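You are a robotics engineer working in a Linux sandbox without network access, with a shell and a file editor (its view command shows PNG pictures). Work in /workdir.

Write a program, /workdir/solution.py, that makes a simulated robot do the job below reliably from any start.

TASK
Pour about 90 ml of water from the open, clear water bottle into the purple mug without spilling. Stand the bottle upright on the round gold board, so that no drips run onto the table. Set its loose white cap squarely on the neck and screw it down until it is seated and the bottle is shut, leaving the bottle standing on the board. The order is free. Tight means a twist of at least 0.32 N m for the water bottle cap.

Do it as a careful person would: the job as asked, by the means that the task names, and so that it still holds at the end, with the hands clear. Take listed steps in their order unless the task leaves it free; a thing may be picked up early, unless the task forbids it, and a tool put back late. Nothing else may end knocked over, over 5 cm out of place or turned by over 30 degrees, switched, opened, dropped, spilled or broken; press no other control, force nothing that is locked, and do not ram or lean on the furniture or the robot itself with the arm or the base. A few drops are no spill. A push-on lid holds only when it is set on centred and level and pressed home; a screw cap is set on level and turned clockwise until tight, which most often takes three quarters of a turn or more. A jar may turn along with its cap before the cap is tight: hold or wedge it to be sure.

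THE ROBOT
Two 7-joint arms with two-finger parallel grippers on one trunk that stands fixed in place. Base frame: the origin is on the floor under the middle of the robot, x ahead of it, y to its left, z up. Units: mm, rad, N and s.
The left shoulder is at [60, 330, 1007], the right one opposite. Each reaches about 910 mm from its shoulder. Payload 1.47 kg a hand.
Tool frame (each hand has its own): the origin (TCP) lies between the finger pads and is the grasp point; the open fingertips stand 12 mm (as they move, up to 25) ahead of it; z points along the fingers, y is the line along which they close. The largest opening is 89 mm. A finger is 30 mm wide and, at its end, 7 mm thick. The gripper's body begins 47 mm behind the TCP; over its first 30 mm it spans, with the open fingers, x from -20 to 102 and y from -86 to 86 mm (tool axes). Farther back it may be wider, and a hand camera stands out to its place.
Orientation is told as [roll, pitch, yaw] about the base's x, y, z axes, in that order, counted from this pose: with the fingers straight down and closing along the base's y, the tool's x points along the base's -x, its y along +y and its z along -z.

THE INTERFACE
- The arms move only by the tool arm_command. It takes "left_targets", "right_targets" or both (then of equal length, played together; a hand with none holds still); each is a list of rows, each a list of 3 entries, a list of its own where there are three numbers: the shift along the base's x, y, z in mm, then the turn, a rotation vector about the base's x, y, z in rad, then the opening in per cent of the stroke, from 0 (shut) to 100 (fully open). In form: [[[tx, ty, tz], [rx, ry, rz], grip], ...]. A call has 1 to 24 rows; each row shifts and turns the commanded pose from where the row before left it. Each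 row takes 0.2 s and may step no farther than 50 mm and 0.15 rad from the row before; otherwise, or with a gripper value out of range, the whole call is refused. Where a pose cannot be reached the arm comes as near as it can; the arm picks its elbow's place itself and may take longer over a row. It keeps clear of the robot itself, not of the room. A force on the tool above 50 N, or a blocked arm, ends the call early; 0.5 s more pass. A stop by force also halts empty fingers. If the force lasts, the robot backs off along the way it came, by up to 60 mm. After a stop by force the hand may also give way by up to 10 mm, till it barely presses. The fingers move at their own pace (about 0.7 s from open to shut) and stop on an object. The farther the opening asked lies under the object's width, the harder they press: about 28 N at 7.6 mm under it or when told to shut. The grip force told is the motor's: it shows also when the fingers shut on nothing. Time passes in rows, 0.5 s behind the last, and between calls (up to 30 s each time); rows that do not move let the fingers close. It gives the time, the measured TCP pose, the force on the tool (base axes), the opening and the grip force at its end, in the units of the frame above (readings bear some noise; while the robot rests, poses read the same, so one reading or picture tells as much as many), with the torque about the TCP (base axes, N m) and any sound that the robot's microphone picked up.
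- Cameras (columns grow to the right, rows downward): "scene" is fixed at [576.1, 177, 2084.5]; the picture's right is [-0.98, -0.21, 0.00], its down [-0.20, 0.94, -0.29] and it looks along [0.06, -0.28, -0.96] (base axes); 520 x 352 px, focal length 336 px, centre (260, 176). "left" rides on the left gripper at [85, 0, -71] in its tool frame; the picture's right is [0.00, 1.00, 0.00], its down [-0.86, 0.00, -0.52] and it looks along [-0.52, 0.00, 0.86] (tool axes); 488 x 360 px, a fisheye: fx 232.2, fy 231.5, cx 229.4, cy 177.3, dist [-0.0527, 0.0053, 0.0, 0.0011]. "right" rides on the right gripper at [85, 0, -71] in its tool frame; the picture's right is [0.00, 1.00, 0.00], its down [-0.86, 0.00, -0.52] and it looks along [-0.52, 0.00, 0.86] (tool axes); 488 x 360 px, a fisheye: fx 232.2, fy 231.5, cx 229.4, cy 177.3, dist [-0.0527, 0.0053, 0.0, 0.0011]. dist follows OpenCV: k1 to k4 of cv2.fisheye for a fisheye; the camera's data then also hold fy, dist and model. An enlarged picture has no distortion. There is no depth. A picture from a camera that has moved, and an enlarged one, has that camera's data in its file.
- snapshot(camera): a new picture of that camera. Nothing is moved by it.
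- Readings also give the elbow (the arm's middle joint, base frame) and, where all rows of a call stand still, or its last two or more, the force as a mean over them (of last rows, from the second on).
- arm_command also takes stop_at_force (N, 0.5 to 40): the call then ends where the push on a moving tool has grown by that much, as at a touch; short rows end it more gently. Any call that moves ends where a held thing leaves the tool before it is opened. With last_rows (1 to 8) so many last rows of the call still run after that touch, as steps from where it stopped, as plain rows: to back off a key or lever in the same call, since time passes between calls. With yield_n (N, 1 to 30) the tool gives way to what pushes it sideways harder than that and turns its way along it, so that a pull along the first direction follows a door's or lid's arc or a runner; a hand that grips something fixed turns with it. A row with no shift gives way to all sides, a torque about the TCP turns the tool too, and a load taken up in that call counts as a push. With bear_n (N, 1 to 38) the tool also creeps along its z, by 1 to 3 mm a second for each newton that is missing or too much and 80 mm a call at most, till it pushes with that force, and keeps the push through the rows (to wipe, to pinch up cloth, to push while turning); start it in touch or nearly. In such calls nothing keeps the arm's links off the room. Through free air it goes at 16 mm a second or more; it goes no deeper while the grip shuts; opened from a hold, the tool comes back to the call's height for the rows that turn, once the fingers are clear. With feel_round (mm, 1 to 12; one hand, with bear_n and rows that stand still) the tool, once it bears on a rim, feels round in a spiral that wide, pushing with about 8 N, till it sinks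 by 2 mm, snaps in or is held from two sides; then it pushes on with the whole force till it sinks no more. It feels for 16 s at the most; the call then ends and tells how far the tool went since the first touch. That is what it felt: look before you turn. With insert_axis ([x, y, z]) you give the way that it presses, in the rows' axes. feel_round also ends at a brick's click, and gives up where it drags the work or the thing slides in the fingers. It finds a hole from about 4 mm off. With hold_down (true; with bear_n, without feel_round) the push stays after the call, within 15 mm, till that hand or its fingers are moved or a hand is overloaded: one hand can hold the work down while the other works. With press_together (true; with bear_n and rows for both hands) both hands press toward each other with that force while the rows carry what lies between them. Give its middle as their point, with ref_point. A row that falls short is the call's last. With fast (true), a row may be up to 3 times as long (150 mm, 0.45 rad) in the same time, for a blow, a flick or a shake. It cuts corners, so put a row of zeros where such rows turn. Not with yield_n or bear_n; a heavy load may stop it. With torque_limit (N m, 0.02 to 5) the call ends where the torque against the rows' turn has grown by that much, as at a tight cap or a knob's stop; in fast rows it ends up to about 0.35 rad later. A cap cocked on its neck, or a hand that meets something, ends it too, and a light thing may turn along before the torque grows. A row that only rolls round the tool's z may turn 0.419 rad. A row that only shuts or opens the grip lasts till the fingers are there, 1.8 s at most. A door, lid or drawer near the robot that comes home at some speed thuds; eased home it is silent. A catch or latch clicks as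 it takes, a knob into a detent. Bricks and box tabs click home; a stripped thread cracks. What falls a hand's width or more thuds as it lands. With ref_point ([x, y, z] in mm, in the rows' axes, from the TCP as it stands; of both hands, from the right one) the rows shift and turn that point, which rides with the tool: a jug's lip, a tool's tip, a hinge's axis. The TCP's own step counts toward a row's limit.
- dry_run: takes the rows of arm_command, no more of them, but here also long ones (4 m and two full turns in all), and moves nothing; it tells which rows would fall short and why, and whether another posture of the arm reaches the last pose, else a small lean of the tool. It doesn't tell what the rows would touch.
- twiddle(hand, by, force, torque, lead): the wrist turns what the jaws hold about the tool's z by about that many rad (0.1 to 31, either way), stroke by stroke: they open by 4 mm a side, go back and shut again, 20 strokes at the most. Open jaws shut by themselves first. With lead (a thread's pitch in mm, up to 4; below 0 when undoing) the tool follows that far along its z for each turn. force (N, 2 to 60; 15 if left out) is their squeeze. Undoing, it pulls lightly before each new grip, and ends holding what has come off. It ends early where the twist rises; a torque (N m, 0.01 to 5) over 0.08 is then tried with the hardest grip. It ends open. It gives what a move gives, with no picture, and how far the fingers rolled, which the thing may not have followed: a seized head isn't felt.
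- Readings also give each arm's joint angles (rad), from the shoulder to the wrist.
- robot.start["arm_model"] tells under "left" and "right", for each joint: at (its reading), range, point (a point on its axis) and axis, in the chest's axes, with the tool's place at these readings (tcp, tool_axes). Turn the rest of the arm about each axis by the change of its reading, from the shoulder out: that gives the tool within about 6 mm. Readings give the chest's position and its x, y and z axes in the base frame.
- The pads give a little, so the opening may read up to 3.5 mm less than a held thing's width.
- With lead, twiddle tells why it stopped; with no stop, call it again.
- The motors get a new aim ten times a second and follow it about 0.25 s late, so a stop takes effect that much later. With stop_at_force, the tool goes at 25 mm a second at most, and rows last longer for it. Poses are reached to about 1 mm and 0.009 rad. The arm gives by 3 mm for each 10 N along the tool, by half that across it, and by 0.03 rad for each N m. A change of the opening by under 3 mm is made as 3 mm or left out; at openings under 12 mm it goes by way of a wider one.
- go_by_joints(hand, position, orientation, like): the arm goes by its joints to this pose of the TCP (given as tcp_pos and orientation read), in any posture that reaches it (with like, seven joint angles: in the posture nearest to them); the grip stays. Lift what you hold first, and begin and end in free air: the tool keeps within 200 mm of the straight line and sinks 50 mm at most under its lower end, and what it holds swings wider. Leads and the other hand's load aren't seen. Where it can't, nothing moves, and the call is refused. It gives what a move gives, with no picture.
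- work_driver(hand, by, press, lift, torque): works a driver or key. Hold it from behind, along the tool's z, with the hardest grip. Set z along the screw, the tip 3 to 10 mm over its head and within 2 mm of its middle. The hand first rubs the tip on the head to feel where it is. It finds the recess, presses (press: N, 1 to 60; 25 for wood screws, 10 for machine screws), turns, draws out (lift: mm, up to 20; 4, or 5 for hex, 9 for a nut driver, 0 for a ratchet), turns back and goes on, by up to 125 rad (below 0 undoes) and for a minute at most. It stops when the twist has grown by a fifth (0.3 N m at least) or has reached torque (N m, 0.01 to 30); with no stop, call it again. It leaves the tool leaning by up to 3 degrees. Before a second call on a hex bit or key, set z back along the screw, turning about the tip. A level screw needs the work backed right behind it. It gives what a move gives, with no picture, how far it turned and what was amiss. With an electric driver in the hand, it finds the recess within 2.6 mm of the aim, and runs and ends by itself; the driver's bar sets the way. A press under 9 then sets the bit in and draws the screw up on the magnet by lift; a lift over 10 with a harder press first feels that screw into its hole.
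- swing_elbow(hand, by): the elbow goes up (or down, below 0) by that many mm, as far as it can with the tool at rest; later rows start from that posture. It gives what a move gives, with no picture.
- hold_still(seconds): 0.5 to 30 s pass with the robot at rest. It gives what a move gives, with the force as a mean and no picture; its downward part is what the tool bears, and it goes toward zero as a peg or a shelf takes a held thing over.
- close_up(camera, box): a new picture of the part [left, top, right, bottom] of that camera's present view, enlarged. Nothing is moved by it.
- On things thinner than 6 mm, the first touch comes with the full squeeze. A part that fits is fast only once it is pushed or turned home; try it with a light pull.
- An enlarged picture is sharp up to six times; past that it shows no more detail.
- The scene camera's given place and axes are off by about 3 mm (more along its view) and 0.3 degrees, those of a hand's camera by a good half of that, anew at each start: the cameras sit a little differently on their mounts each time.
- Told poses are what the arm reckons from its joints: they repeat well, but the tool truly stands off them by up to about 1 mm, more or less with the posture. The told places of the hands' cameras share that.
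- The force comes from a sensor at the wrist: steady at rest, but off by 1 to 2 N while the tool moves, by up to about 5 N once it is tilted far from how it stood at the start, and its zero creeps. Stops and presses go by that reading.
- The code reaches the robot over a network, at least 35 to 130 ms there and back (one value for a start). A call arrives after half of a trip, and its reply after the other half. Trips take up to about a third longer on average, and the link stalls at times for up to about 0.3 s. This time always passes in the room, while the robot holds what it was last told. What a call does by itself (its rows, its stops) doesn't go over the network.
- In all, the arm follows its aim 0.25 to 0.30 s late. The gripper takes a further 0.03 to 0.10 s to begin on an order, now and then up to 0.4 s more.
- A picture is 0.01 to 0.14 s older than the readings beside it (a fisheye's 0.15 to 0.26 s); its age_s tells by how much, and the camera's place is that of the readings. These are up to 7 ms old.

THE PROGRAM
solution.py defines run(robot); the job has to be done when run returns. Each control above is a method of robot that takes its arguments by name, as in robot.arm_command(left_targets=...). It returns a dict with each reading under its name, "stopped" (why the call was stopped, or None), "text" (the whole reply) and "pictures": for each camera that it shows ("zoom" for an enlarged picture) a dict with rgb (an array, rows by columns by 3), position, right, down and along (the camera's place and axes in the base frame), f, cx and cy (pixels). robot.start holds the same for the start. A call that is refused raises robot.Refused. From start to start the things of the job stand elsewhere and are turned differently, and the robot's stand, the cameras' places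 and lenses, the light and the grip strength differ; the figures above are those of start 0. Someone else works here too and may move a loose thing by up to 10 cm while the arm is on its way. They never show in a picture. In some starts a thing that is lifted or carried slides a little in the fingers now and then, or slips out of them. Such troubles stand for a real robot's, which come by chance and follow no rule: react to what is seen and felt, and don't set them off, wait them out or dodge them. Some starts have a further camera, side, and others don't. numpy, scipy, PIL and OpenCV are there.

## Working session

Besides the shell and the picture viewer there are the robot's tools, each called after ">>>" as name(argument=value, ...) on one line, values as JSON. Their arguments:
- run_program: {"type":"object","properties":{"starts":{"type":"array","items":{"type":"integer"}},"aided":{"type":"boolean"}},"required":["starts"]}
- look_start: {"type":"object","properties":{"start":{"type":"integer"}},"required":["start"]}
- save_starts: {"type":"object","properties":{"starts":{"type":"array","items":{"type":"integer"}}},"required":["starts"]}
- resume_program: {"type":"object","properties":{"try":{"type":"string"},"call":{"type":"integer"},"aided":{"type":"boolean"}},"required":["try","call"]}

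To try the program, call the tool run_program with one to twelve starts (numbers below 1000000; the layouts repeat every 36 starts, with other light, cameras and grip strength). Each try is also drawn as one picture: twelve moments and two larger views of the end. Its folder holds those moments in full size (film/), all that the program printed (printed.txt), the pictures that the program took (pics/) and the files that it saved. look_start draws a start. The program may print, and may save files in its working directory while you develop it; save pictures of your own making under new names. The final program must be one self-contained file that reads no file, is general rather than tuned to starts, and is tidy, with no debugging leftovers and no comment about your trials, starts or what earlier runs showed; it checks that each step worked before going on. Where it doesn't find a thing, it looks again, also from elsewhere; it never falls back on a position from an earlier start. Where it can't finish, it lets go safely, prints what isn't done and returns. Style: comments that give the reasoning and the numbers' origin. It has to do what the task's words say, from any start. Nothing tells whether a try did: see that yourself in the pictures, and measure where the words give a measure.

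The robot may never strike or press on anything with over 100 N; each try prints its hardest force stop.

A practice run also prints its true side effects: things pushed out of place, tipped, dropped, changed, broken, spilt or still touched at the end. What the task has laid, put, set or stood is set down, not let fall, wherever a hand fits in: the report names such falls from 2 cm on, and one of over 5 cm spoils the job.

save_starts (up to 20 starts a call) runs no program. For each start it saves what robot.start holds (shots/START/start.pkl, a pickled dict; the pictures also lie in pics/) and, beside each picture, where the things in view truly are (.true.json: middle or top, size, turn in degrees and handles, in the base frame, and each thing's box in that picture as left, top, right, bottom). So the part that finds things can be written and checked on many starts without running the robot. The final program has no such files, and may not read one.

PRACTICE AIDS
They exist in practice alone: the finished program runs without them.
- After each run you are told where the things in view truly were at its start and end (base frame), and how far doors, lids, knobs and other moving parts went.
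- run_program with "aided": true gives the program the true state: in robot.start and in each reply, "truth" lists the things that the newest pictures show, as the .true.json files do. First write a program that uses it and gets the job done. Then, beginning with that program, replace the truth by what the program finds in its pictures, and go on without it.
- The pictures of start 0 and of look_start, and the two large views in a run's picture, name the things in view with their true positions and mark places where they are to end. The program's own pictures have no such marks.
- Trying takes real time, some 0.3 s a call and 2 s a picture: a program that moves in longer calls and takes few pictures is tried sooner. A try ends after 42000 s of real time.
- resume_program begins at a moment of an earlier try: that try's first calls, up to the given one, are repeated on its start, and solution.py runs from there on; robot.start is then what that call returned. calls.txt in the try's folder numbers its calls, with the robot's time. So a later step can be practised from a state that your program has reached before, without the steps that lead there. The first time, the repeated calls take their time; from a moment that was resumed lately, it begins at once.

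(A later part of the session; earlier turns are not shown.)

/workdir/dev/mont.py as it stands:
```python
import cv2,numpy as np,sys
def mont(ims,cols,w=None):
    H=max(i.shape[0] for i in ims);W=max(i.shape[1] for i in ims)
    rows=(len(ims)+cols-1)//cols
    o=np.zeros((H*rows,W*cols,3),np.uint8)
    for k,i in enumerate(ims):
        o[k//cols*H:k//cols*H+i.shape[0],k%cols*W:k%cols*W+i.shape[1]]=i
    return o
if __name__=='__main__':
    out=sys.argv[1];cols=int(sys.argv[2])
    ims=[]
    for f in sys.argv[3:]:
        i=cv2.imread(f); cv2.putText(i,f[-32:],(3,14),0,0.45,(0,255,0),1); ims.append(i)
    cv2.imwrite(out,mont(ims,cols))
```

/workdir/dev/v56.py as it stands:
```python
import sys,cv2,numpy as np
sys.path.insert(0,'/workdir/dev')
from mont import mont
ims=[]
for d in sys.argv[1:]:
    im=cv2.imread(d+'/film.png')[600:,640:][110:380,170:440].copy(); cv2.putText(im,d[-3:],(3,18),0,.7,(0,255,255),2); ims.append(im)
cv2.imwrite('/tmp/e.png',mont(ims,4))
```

>>> run_program(starts=[486,488,489,490,492,494,495,496,497,498,500,501])

```text
start 486: the program ran to its end; ended at 179 s after 111 calls; force stops 0; side effects: none; picture: runs/033_start486/film.png
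truly, at the start (base frame, mm): water bottle middle [552.0, -23.0, 1006.0], turned 133.0 degrees; purple mug middle [736.0, -479.0, 946.0], turned 144.0 degrees; gold cake board middle [827.0, -118.0, 901.0], turned -158.0 degrees
truly, at the end (base frame, mm): water bottle middle [828.0, -115.0, 1009.0], turned 119.0 degrees; purple mug middle [736.0, -479.0, 946.0], turned 144.0 degrees; gold cake board middle [827.0, -118.0, 901.0], turned -158.0 degrees; water bottle cap middle [828.0, -115.0, 1110.0], turned 85.0 degrees; shaker lid middle [335.0, 730.0, 1093.0], turned 0.0 degrees; shaker cup middle [335.0, 730.0, 1005.0], turned 0.0 degrees
truly, parts that move: gas lighter trigger slides from 0 (shut) to 6 (open) mm: -0 at the start, -0 to -0 on the way, -0 at the end
Done: about 90 ml are in the mug, and the shut bottle is on the board.

start 488: the program ran to its end; ended at 207 s after 134 calls; force stops 0; side effects: none; picture: runs/033_start488/film.png
truly, at the start (base frame, mm): water bottle middle [726.0, 109.0, 1006.0], turned 67.0 degrees; purple mug middle [738.0, -379.0, 946.0], turned -110.0 degrees; gold cake board middle [823.0, -111.0, 901.0], turned -106.0 degrees
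truly, at the end (base frame, mm): water bottle middle [826.0, -112.0, 1009.0], turned 40.0 degrees; purple mug middle [738.0, -379.0, 946.0], turned -110.0 degrees; gold cake board middle [823.0, -111.0, 901.0], turned -106.0 degrees; water bottle cap middle [826.0, -112.0, 1110.0], turned 83.0 degrees; shaker lid middle [385.0, 730.0, 1093.0], turned 0.0 degrees; shaker cup middle [385.0, 730.0, 1005.0], turned 0.0 degrees
truly, parts that move: gas lighter trigger slides from 0 (shut) to 6 (open) mm: -0 at the start, -0 to -0 on the way, -0 at the end
Done: about 88 ml are in the mug, and the shut bottle is on the board.

start 489: the program ran to its end; ended at 218 s after 119 calls; force stops 0; side effects: none; picture: runs/033_start489/film.png
truly, at the start (base frame, mm): water bottle middle [569.0, 246.0, 1006.0], turned -16.0 degrees; purple mug middle [533.0, -474.0, 946.0], turned -168.0 degrees; gold cake board middle [930.0, -143.0, 901.0], turned 167.0 degrees; shaker lid middle [335.0, 780.0, 1093.0], turned 0.0 degrees; shaker cup middle [335.0, 780.0, 1005.0], turned 0.0 degrees; water bottle cap middle [588.0, -118.0, 907.0], turned 0.0 degrees; sanitiser spray trigger middle [282.0, 950.0, 1145.0], turned to -0.0 degrees (shut 0.0, open 20.0)
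truly, at the end (base frame, mm): water bottle middle [928.0, -143.0, 1009.0], turned -65.0 degrees; purple mug middle [533.0, -474.0, 946.0], turned -168.0 degrees; gold cake board middle [930.0, -143.0, 901.0], turned 167.0 degrees; water bottle cap middle [928.0, -143.0, 1110.0], turned 61.0 degrees; shaker lid middle [335.0, 780.0, 1093.0], turned 0.0 degrees; shaker cup middle [335.0, 780.0, 1005.0], turned 0.0 degrees
truly, parts that move: sanitiser spray trigger turns from 0 (shut) to 20 (open) degrees: -0 at the start, -0 to -0 on the way, -0 at the end; gas lighter trigger slides from 0 (shut) to 6 (open) mm: -0 at the start, -0 to -0 on the way, -0 at the end
Done: about 94 ml are in the mug, and the shut bottle is on the board.

start 490: the program ran to its end; ended at 193 s after 113 calls; force stops 0; side effects: none; picture: runs/033_start490/film.png
truly, at the start (base frame, mm): water bottle middle [549.0, 83.0, 1006.0], turned 89.0 degrees; purple mug middle [694.0, -469.0, 946.0], turned 109.0 degrees; gold cake board middle [789.0, -195.0, 901.0], turned -4.0 degrees; water bottle cap middle [588.0, -118.0, 907.0], turned 0.0 degrees
truly, at the end (base frame, mm): water bottle middle [790.0, -195.0, 1009.0], turned 62.0 degrees; purple mug middle [694.0, -469.0, 946.0], turned 109.0 degrees; gold cake board middle [789.0, -195.0, 901.0], turned -4.0 degrees; water bottle cap middle [790.0, -195.0, 1110.0], turned 78.0 degrees; shaker lid middle [335.0, 780.0, 1093.0], turned 0.0 degrees; shaker cup middle [335.0, 780.0, 1005.0], turned 0.0 degrees
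Done: about 89 ml are in the mug, and the shut bottle is on the board.

start 492: the program ran to its end; ended at 223 s after 129 calls; force stops 0; side effects: none; picture: runs/033_start492/film.png
truly, at the start (base frame, mm): water bottle middle [577.0, 349.0, 1006.0], turned 12.0 degrees; purple mug middle [680.0, -263.0, 946.0], turned 30.0 degrees; gold cake board middle [755.0, 67.0, 901.0], turned -76.0 degrees; water bottle cap middle [588.0, -118.0, 907.0], turned 0.0 degrees
truly, at the end (base frame, mm): water bottle middle [753.0, 65.0, 1009.0], turned -31.0 degrees; purple mug middle [680.0, -263.0, 946.0], turned 30.0 degrees; gold cake board middle [755.0, 67.0, 901.0], turned -76.0 degrees; water bottle cap middle [753.0, 65.0, 1110.0], turned 77.0 degrees; shaker lid middle [335.0, 780.0, 1093.0], turned 0.0 degrees; shaker cup middle [335.0, 780.0, 1005.0], turned 0.0 degrees
truly, parts that move: gas lighter trigger slides from 0 (shut) to 6 (open) mm: -0 at the start, -0 to -0 on the way, -0 at the end
Done: about 90 ml are in the mug, and the shut bottle is on the board.

start 494: the program ran to its end; ended at 201 s after 119 calls; force stops 0; side effects: none; picture: runs/033_start494/film.png
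truly, at the start (base frame, mm): water bottle middle [657.0, 187.0, 1006.0], turned -171.0 degrees; purple mug middle [735.0, -453.0, 946.0], turned 159.0 degrees; gold cake board middle [869.0, 45.0, 901.0], turned 103.0 degrees; shaker lid middle [385.0, 780.0, 1093.0], turned 0.0 degrees; shaker cup middle [385.0, 780.0, 1005.0], turned 0.0 degrees; sanitiser spray trigger middle [332.0, 950.0, 1145.0], turned to -0.0 degrees (shut 0.0, open 20.0)
truly, at the end (base frame, mm): water bottle middle [867.0, 40.0, 1009.0], turned 170.0 degrees; purple mug middle [735.0, -453.0, 946.0], turned 159.0 degrees; gold cake board middle [869.0, 45.0, 901.0], turned 103.0 degrees; water bottle cap middle [867.0, 40.0, 1110.0], turned 80.0 degrees; shaker lid middle [385.0, 780.0, 1093.0], turned 0.0 degrees; shaker cup middle [385.0, 780.0, 1005.0], turned 0.0 degrees
truly, parts that move: sanitiser spray trigger turns from 0 (shut) to 20 (open) degrees: -0 at the start, -0 to -0 on the way, -0 at the end; gas lighter trigger slides from 0 (shut) to 6 (open) mm: -0 at the start, -0 to -0 on the way, -0 at the end
Done: about 93 ml are in the mug, and the shut bottle is on the board.

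start 495: the program ran to its end; ended at 184 s after 111 calls; force stops 0; side effects: none; picture: runs/033_start495/film.png
truly, at the start (base frame, mm): water bottle middle [631.0, 206.0, 1006.0], turned -60.0 degrees; purple mug middle [607.0, -412.0, 946.0], turned 125.0 degrees; gold cake board middle [927.0, -77.0, 901.0], turned 88.0 degrees; shaker lid middle [385.0, 830.0, 1093.0], turned 0.0 degrees; shaker cup middle [385.0, 830.0, 1005.0], turned 0.0 degrees; sanitiser spray trigger middle [332.0, 1000.0, 1145.0], turned to -0.0 degrees (shut 0.0, open 20.0); sanitiser spray middle [295.0, 1000.0, 1055.0], turned -180.0 degrees
truly, at the end (base frame, mm): water bottle middle [903.0, -83.0, 1009.0], turned -86.0 degrees; purple mug middle [607.0, -412.0, 946.0], turned 125.0 degrees; gold cake board middle [927.0, -77.0, 901.0], turned 88.0 degrees; water bottle cap middle [903.0, -83.0, 1110.0], turned 82.0 degrees; shaker lid middle [385.0, 830.0, 1093.0], turned 0.0 degrees
truly, parts that move: sanitiser spray trigger turns from 0 (shut) to 20 (open) degrees: -0 at the start, -0 to -0 on the way, -0 at the end; gas lighter trigger slides from 0 (shut) to 6 (open) mm: -0 at the start, -0 to -0 on the way, -0 at the end
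Done: about 87 ml are in the mug, and the shut bottle is on the board.

start 496: the program ran to its end; ended at 196 s after 115 calls; force stops 0; side effects: none; picture: runs/033_start496/film.png
truly, at the start (base frame, mm): water bottle middle [526.0, 236.0, 1006.0], turned -89.0 degrees; purple mug middle [594.0, -357.0, 946.0], turned -82.0 degrees; gold cake board middle [925.0, -156.0, 901.0], turned 178.0 degrees
truly, at the end (base frame, mm): water bottle middle [916.0, -131.0, 1009.0], turned -140.0 degrees; purple mug middle [594.0, -357.0, 946.0], turned -82.0 degrees; gold cake board middle [925.0, -156.0, 901.0], turned 178.0 degrees; water bottle cap middle [916.0, -131.0, 1110.0], turned 60.0 degrees
truly, parts that move: gas lighter trigger slides from 0 (shut) to 6 (open) mm: -0 at the start, -0 to -0 on the way, -0 at the end
Done: about 87 ml are in the mug, and the shut bottle is on the board.

start 497: the program ran to its end; ended at 345 s after 253 calls; force stops 0; side effects: none; picture: runs/033_start497/film.png
truly, at the start (base frame, mm): water bottle middle [875.0, 210.0, 1006.0], turned 45.0 degrees; purple mug middle [816.0, -434.0, 946.0], turned 163.0 degrees; gold cake board middle [876.0, -108.0, 901.0], turned 124.0 degrees; shaker lid middle [385.0, 780.0, 1093.0], turned 0.0 degrees; shaker cup middle [385.0, 780.0, 1005.0], turned 0.0 degrees; water bottle cap middle [638.0, -118.0, 907.0], turned 0.0 degrees; sanitiser spray trigger middle [332.0, 950.0, 1145.0], turned to -0.0 degrees (shut 0.0, open 20.0)
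truly, at the end (base frame, mm): water bottle middle [874.0, -107.0, 1009.0], turned 15.0 degrees; purple mug middle [816.0, -434.0, 946.0], turned 163.0 degrees; gold cake board middle [876.0, -108.0, 901.0], turned 124.0 degrees; water bottle cap middle [874.0, -107.0, 1110.0], turned 65.0 degrees; shaker lid middle [385.0, 780.0, 1093.0], turned 0.0 degrees; shaker cup middle [385.0, 780.0, 1005.0], turned 0.0 degrees
truly, parts that move: sanitiser spray trigger turns from 0 (shut) to 20 (open) degrees: -0 at the start, -0 to -0 on the way, -0 at the end; gas lighter trigger slides from 0 (shut) to 6 (open) mm: -0 at the start, -0 to -0 on the way, -0 at the end
Done: about 92 ml are in the mug, and the shut bottle is on the board.

start 498: the program ran to its end; ended at 239 s after 148 calls; force stops 0; side effects: none; picture: runs/033_start498/film.png
truly, at the start (base frame, mm): water bottle middle [686.0, 112.0, 1006.0], turned 99.0 degrees; purple mug middle [678.0, -336.0, 946.0], turned -175.0 degrees; gold cake board middle [854.0, -125.0, 901.0], turned -81.0 degrees; shaker lid middle [285.0, 730.0, 1093.0], turned 0.0 degrees; shaker cup middle [285.0, 730.0, 1005.0], turned 0.0 degrees; water bottle cap middle [538.0, -168.0, 907.0], turned 0.0 degrees; sanitiser spray trigger middle [232.0, 900.0, 1145.0], turned to -0.0 degrees (shut 0.0, open 20.0)
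truly, at the end (base frame, mm): water bottle middle [856.0, -121.0, 1009.0], turned 48.0 degrees; purple mug middle [678.0, -336.0, 946.0], turned -175.0 degrees; gold cake board middle [854.0, -125.0, 901.0], turned -81.0 degrees; water bottle cap middle [856.0, -121.0, 1110.0], turned 33.0 degrees; shaker lid middle [285.0, 730.0, 1093.0], turned 0.0 degrees; shaker cup middle [285.0, 730.0, 1005.0], turned 0.0 degrees
truly, parts that move: sanitiser spray trigger turns from 0 (shut) to 20 (open) degrees: -0 at the start, -0 to -0 on the way, -0 at the end; gas lighter trigger slides from 0 (shut) to 6 (open) mm: -0 at the start, -0 to -0 on the way, -0 at the end
Done: about 89 ml are in the mug, and the shut bottle is on the board.

start 500: the program ran to its end; ended at 205 s after 121 calls; force stops 0; side effects: none; picture: runs/033_start500/film.png
truly, at the start (base frame, mm): water bottle middle [707.0, 108.0, 1006.0], turned -155.0 degrees; purple mug middle [818.0, -364.0, 946.0], turned 151.0 degrees; gold cake board middle [844.0, -150.0, 901.0], turned 2.0 degrees
truly, at the end (base frame, mm): water bottle middle [848.0, -147.0, 1009.0], turned -167.0 degrees; purple mug middle [818.0, -364.0, 946.0], turned 151.0 degrees; gold cake board middle [844.0, -150.0, 901.0], turned 2.0 degrees; water bottle cap middle [848.0, -147.0, 1110.0], turned 74.0 degrees; shaker lid middle [385.0, 730.0, 1093.0], turned 0.0 degrees; shaker cup middle [385.0, 730.0, 1005.0], turned 0.0 degrees
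truly, parts that move: gas lighter trigger slides from 0 (shut) to 6 (open) mm: -0 at the start, -0 to -0 on the way, -0 at the end
Done: about 88 ml are in the mug, and the shut bottle is on the board.

start 501: the program ran to its end; ended at 179 s after 111 calls; force stops 0; side effects: none; picture: runs/033_start501/film.png
truly, at the start (base frame, mm): water bottle middle [547.0, 233.0, 1006.0], turned -124.0 degrees; purple mug middle [682.0, -382.0, 946.0], turned -24.0 degrees; gold cake board middle [857.0, -112.0, 901.0], turned -105.0 degrees
truly, at the end (base frame, mm): water bottle middle [858.0, -117.0, 1009.0], turned 177.0 degrees; purple mug middle [682.0, -382.0, 946.0], turned -24.0 degrees; gold cake board middle [857.0, -112.0, 901.0], turned -105.0 degrees; water bottle cap middle [858.0, -117.0, 1110.0], turned 53.0 degrees
truly, parts that move: gas lighter trigger slides from 0 (shut) to 6 (open) mm: -0 at the start, -0 to -0 on the way, -0 at the end
Done: about 92 ml are in the mug, and the shut bottle is on the board.
```

```bash
cd /workdir; cmp solution.py runs/033_start486/solution.py && echo same; python3 dev/v55.py runs/033_*; python3 dev/v56.py runs/033_*; for s in 488 492 497 498; do echo; echo $s; awk '$4!="dry_run" {printf "%d%s ", $2,substr($4,1,1)}' runs/033_start$s/calls.txt; done
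```

```text
same
033_start486 joints at [] holds 5 tw ['148.5'] end 179.1
033_start488 joints at [] holds 6 tw ['176.2'] end 206.8
033_start489 joints at [] holds 6 tw ['184.6'] end 218.2
033_start490 joints at [] holds 5 tw ['162.4'] end 192.8
033_start492 joints at [] holds 6 tw ['193.9'] end 222.6
033_start494 joints at [] holds 6 tw ['169.0'] end 200.8
033_start495 joints at [] holds 5 tw ['153.0'] end 184.5
033_start496 joints at [] holds 4 tw ['135.9', '157.1'] end 196.3
033_start497 joints at ['15.8', '58.9'] holds 8 tw ['313.6'] end 344.6
033_start498 joints at ['121.9'] holds 6 tw ['208.2'] end 239.0
033_start500 joints at [] holds 6 tw ['174.2'] end 204.9
033_start501 joints at [] holds 5 tw ['149.6'] end 179.3

488
3g 5g 5s 5s 6c 6c 6c 10a 10s 12a 12s 15a 15s 16a 17h 19a 20s 22a 22s 23a 23s 26a 27a 30a 30s 30s 30c 30c 32a 32s 34a 34s 37a 37s 38a 40h 41a 41s 43a 43s 45h 48a 49a 53a 53s 56a 56s 56c 58a 58s 61a 68h 70a 71a 72s 72c 74a 74s 77a 83h 85a 87a 87s 87c 89a 89s 92a 98h 101a 102a 102s 103c 106a 109a 109s 109s 109c 115a 115s 115c 116a 117s 117c 119a 120a 123a 126a 126s 128a 132a 135a 135s 136a 138a 140a 141a 143a 145a 145s 146a 146s 148a 149a 176t 177a 177s 181a 184a 184s 184c 185a 189a 189s 189s 190a 192a 192s 197a 199a 199s 201a 202a 204a 204s 206a 206s 206s 
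492
3g 5g 5s 5s 5c 6c 6c 10a 11s 13a 13s 15a 15s 17a 18h 19a 19s 21a 21s 22h 26a 27a 32a 32s 35a 35s 35c 37a 37s 40a 46h 48a 50a 50s 50c 52a 52s 55a 61h 63a 65a 65s 65c 67a 67s 70a 76h 78a 80a 80s 80c 82a 82s 85a 91h 94a 95a 95s 95c 99a 101a 101s 102s 102c 107a 107s 107c 108a 108s 108c 111a 112a 115a 118a 118s 119a 123a 126a 126s 127a 129a 131a 132a 133a 135a 152a 152s 154a 154s 155a 157a 158a 160a 161a 163a 163s 164a 164s 166a 167a 193t 194a 194s 198a 201a 201s 201c 202a 205a 205s 205s 207a 208a 208s 213a 215a 215s 217a 218a 220a 220s 222a 222s 222s 
497
3g 6g 6s 6s 7c 7c 7c 7c 8a 15g 18a 18s 21a 21s 23a 23s 25a 26h 28a 28s 30a 30s 32h 35a 38a 38s 44a 45a 45s 47a 48a 50a 50s 52a 55a 58g 59s 59s 59c 59c 62a 62s 64a 64s 67a 67s 68a 70h 71a 72s 73a 73s 76a 78a 81a 81s 85a 85s 85c 87a 87s 90a 96h 98a 100a 100s 100c 102a 102s 105a 111h 114a 115a 116s 116c 120a 120s 120c 122a 124a 125s 125s 126a 127a 127s 133a 135a 135s 137a 138a 140a 140s 143a 143s 144a 145h 147a 147s 149a 149s 152a 154a 157a 157s 160a 160s 160c 162a 162s 165a 171h 174a 175a 175s 176c 179a 182a 182s 182s 182c 187a 187s 188c 189a 189s 189c 192a 193a 196a 199a 199s 200a 205a 208a 208s 211a 214a 214s 214c 216a 219a 219s 220s 221a 222a 222s 228a 229a 230s 232a 233a 235a 235s 237a 238s 239a 240h 242a 242s 244a 244s 247a 251a 254a 254s 255a 260a 261a 263a 264a 266a 283a 284s 285a 285s 286a 287a 313t 314a 314s 318a 321a 321s 321c 323a 326a 326s 326s 328a 329a 329s 335a 336a 336s 338a 340a 342a 342s 344a 344s 344s 
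498
4g 6g 6s 6s 7c 7c 7c 11a 11s 13a 13s 15a 15s 17a 18h 20a 20s 22a 22s 23h 26a 28a 31a 31s 34a 34s 35c 36a 37s 40a 46h 48a 50a 50s 50c 52a 52s 55a 61h 63a 65a 65s 65c 67a 67s 70a 76h 78a 80a 80s 80c 82a 82s 85a 91h 93a 95a 95s 95c 99a 101a 101s 101s 101c 107a 107s 107c 108a 109s 109c 111a 112a 115a 117a 118a 120a 121g 123a 124a 124s 124s 124c 130a 130s 130c 131a 131s 131s 132c 133a 133s 133c 135a 135s 135c 137a 138a 141a 144a 144s 146a 150a 153a 153s 154a 156a 157a 159a 160a 162a 178a 178s 179a 179s 180a 181a 208t 209a 209s 213a 216a 216s 216c 218a 221a 221s 221s 223a 224a 224s 229a 231a 231s 233a 234a 236a 236s 238a 238s 239s 
```

View /tmp/m.png

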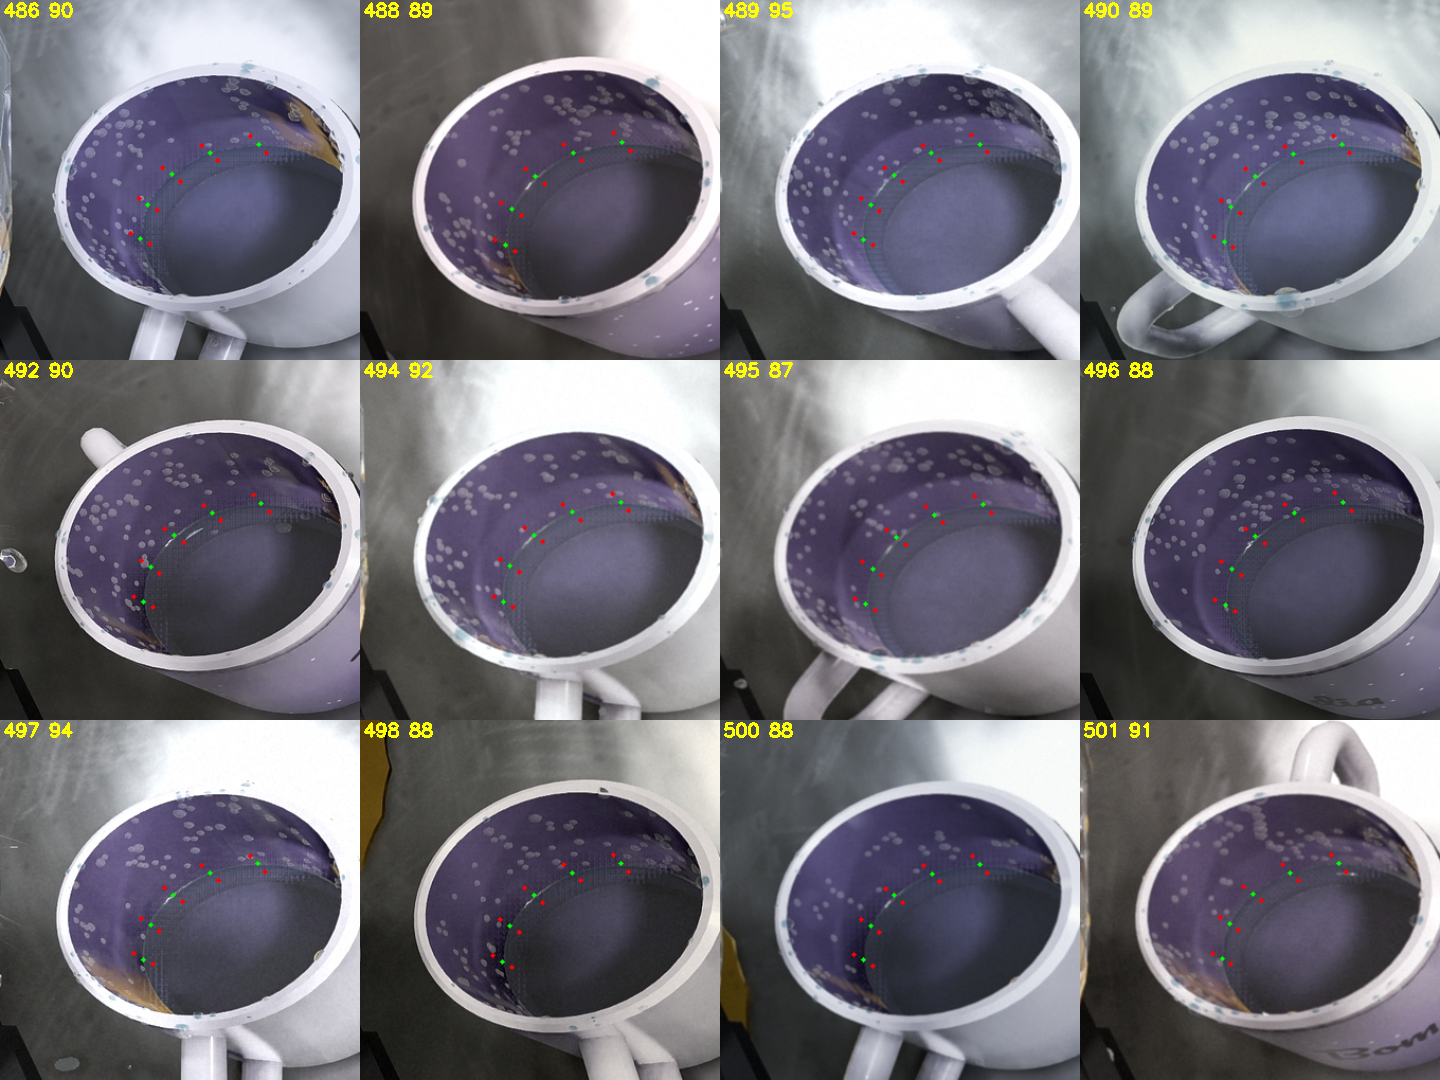

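View /tmp/e.png

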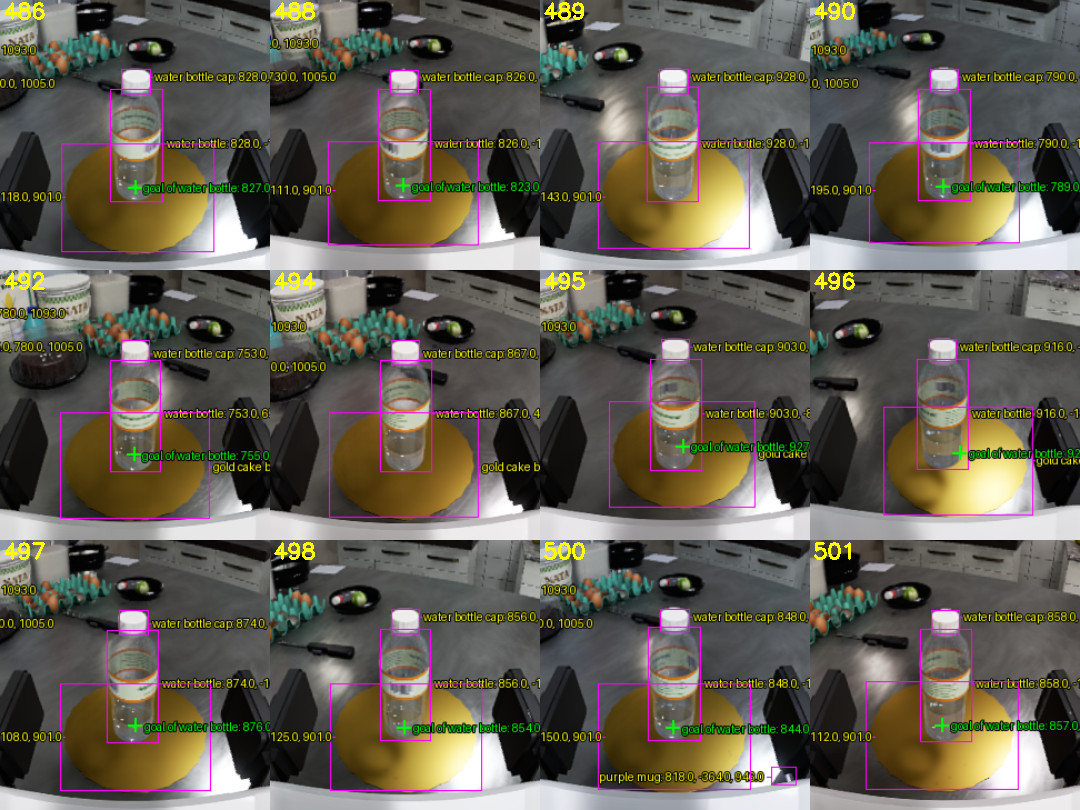

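View /workdir/runs/033_start498/film.png

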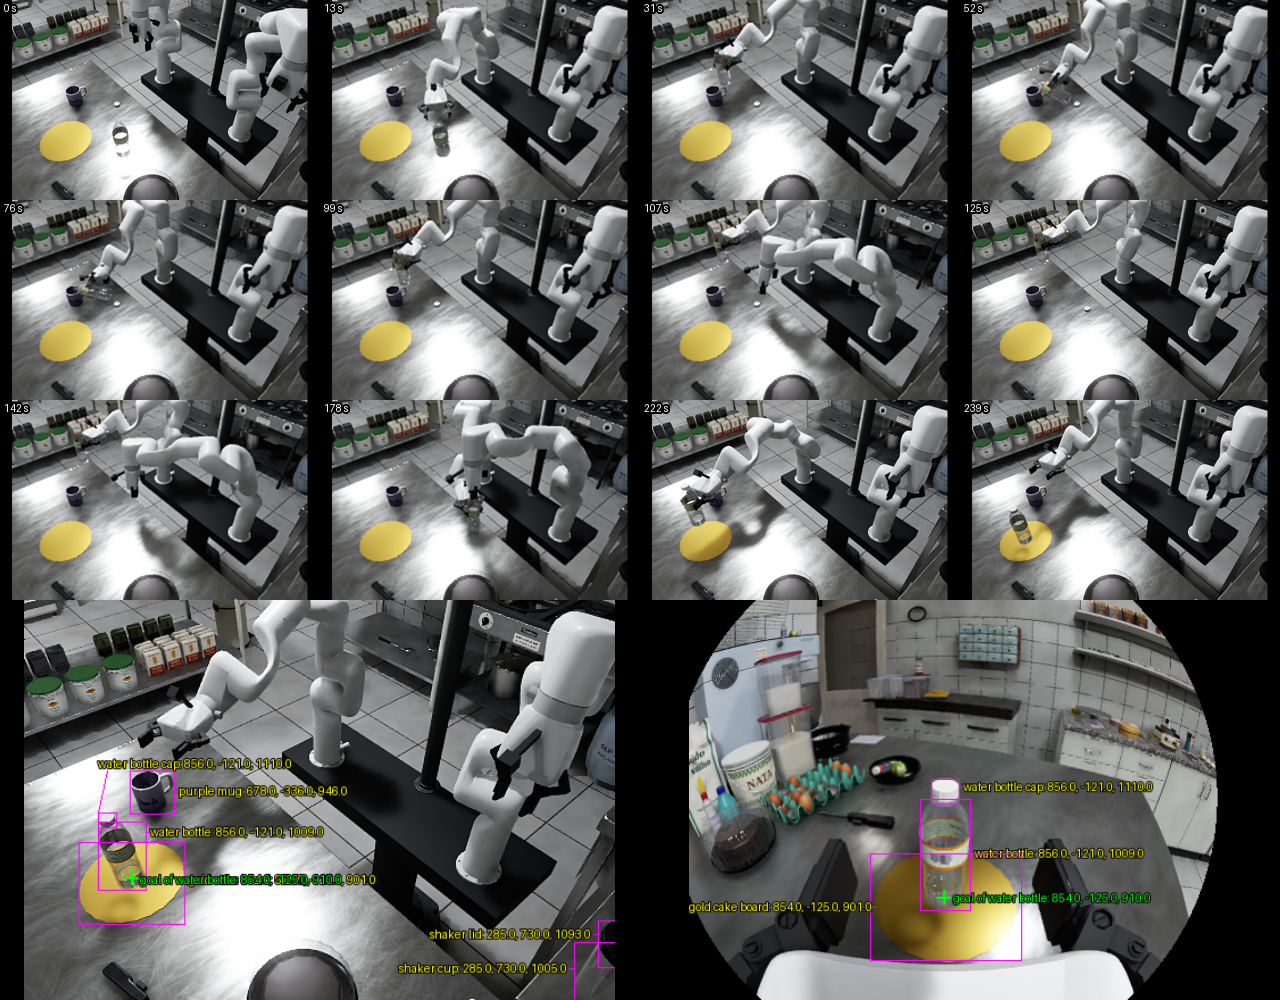

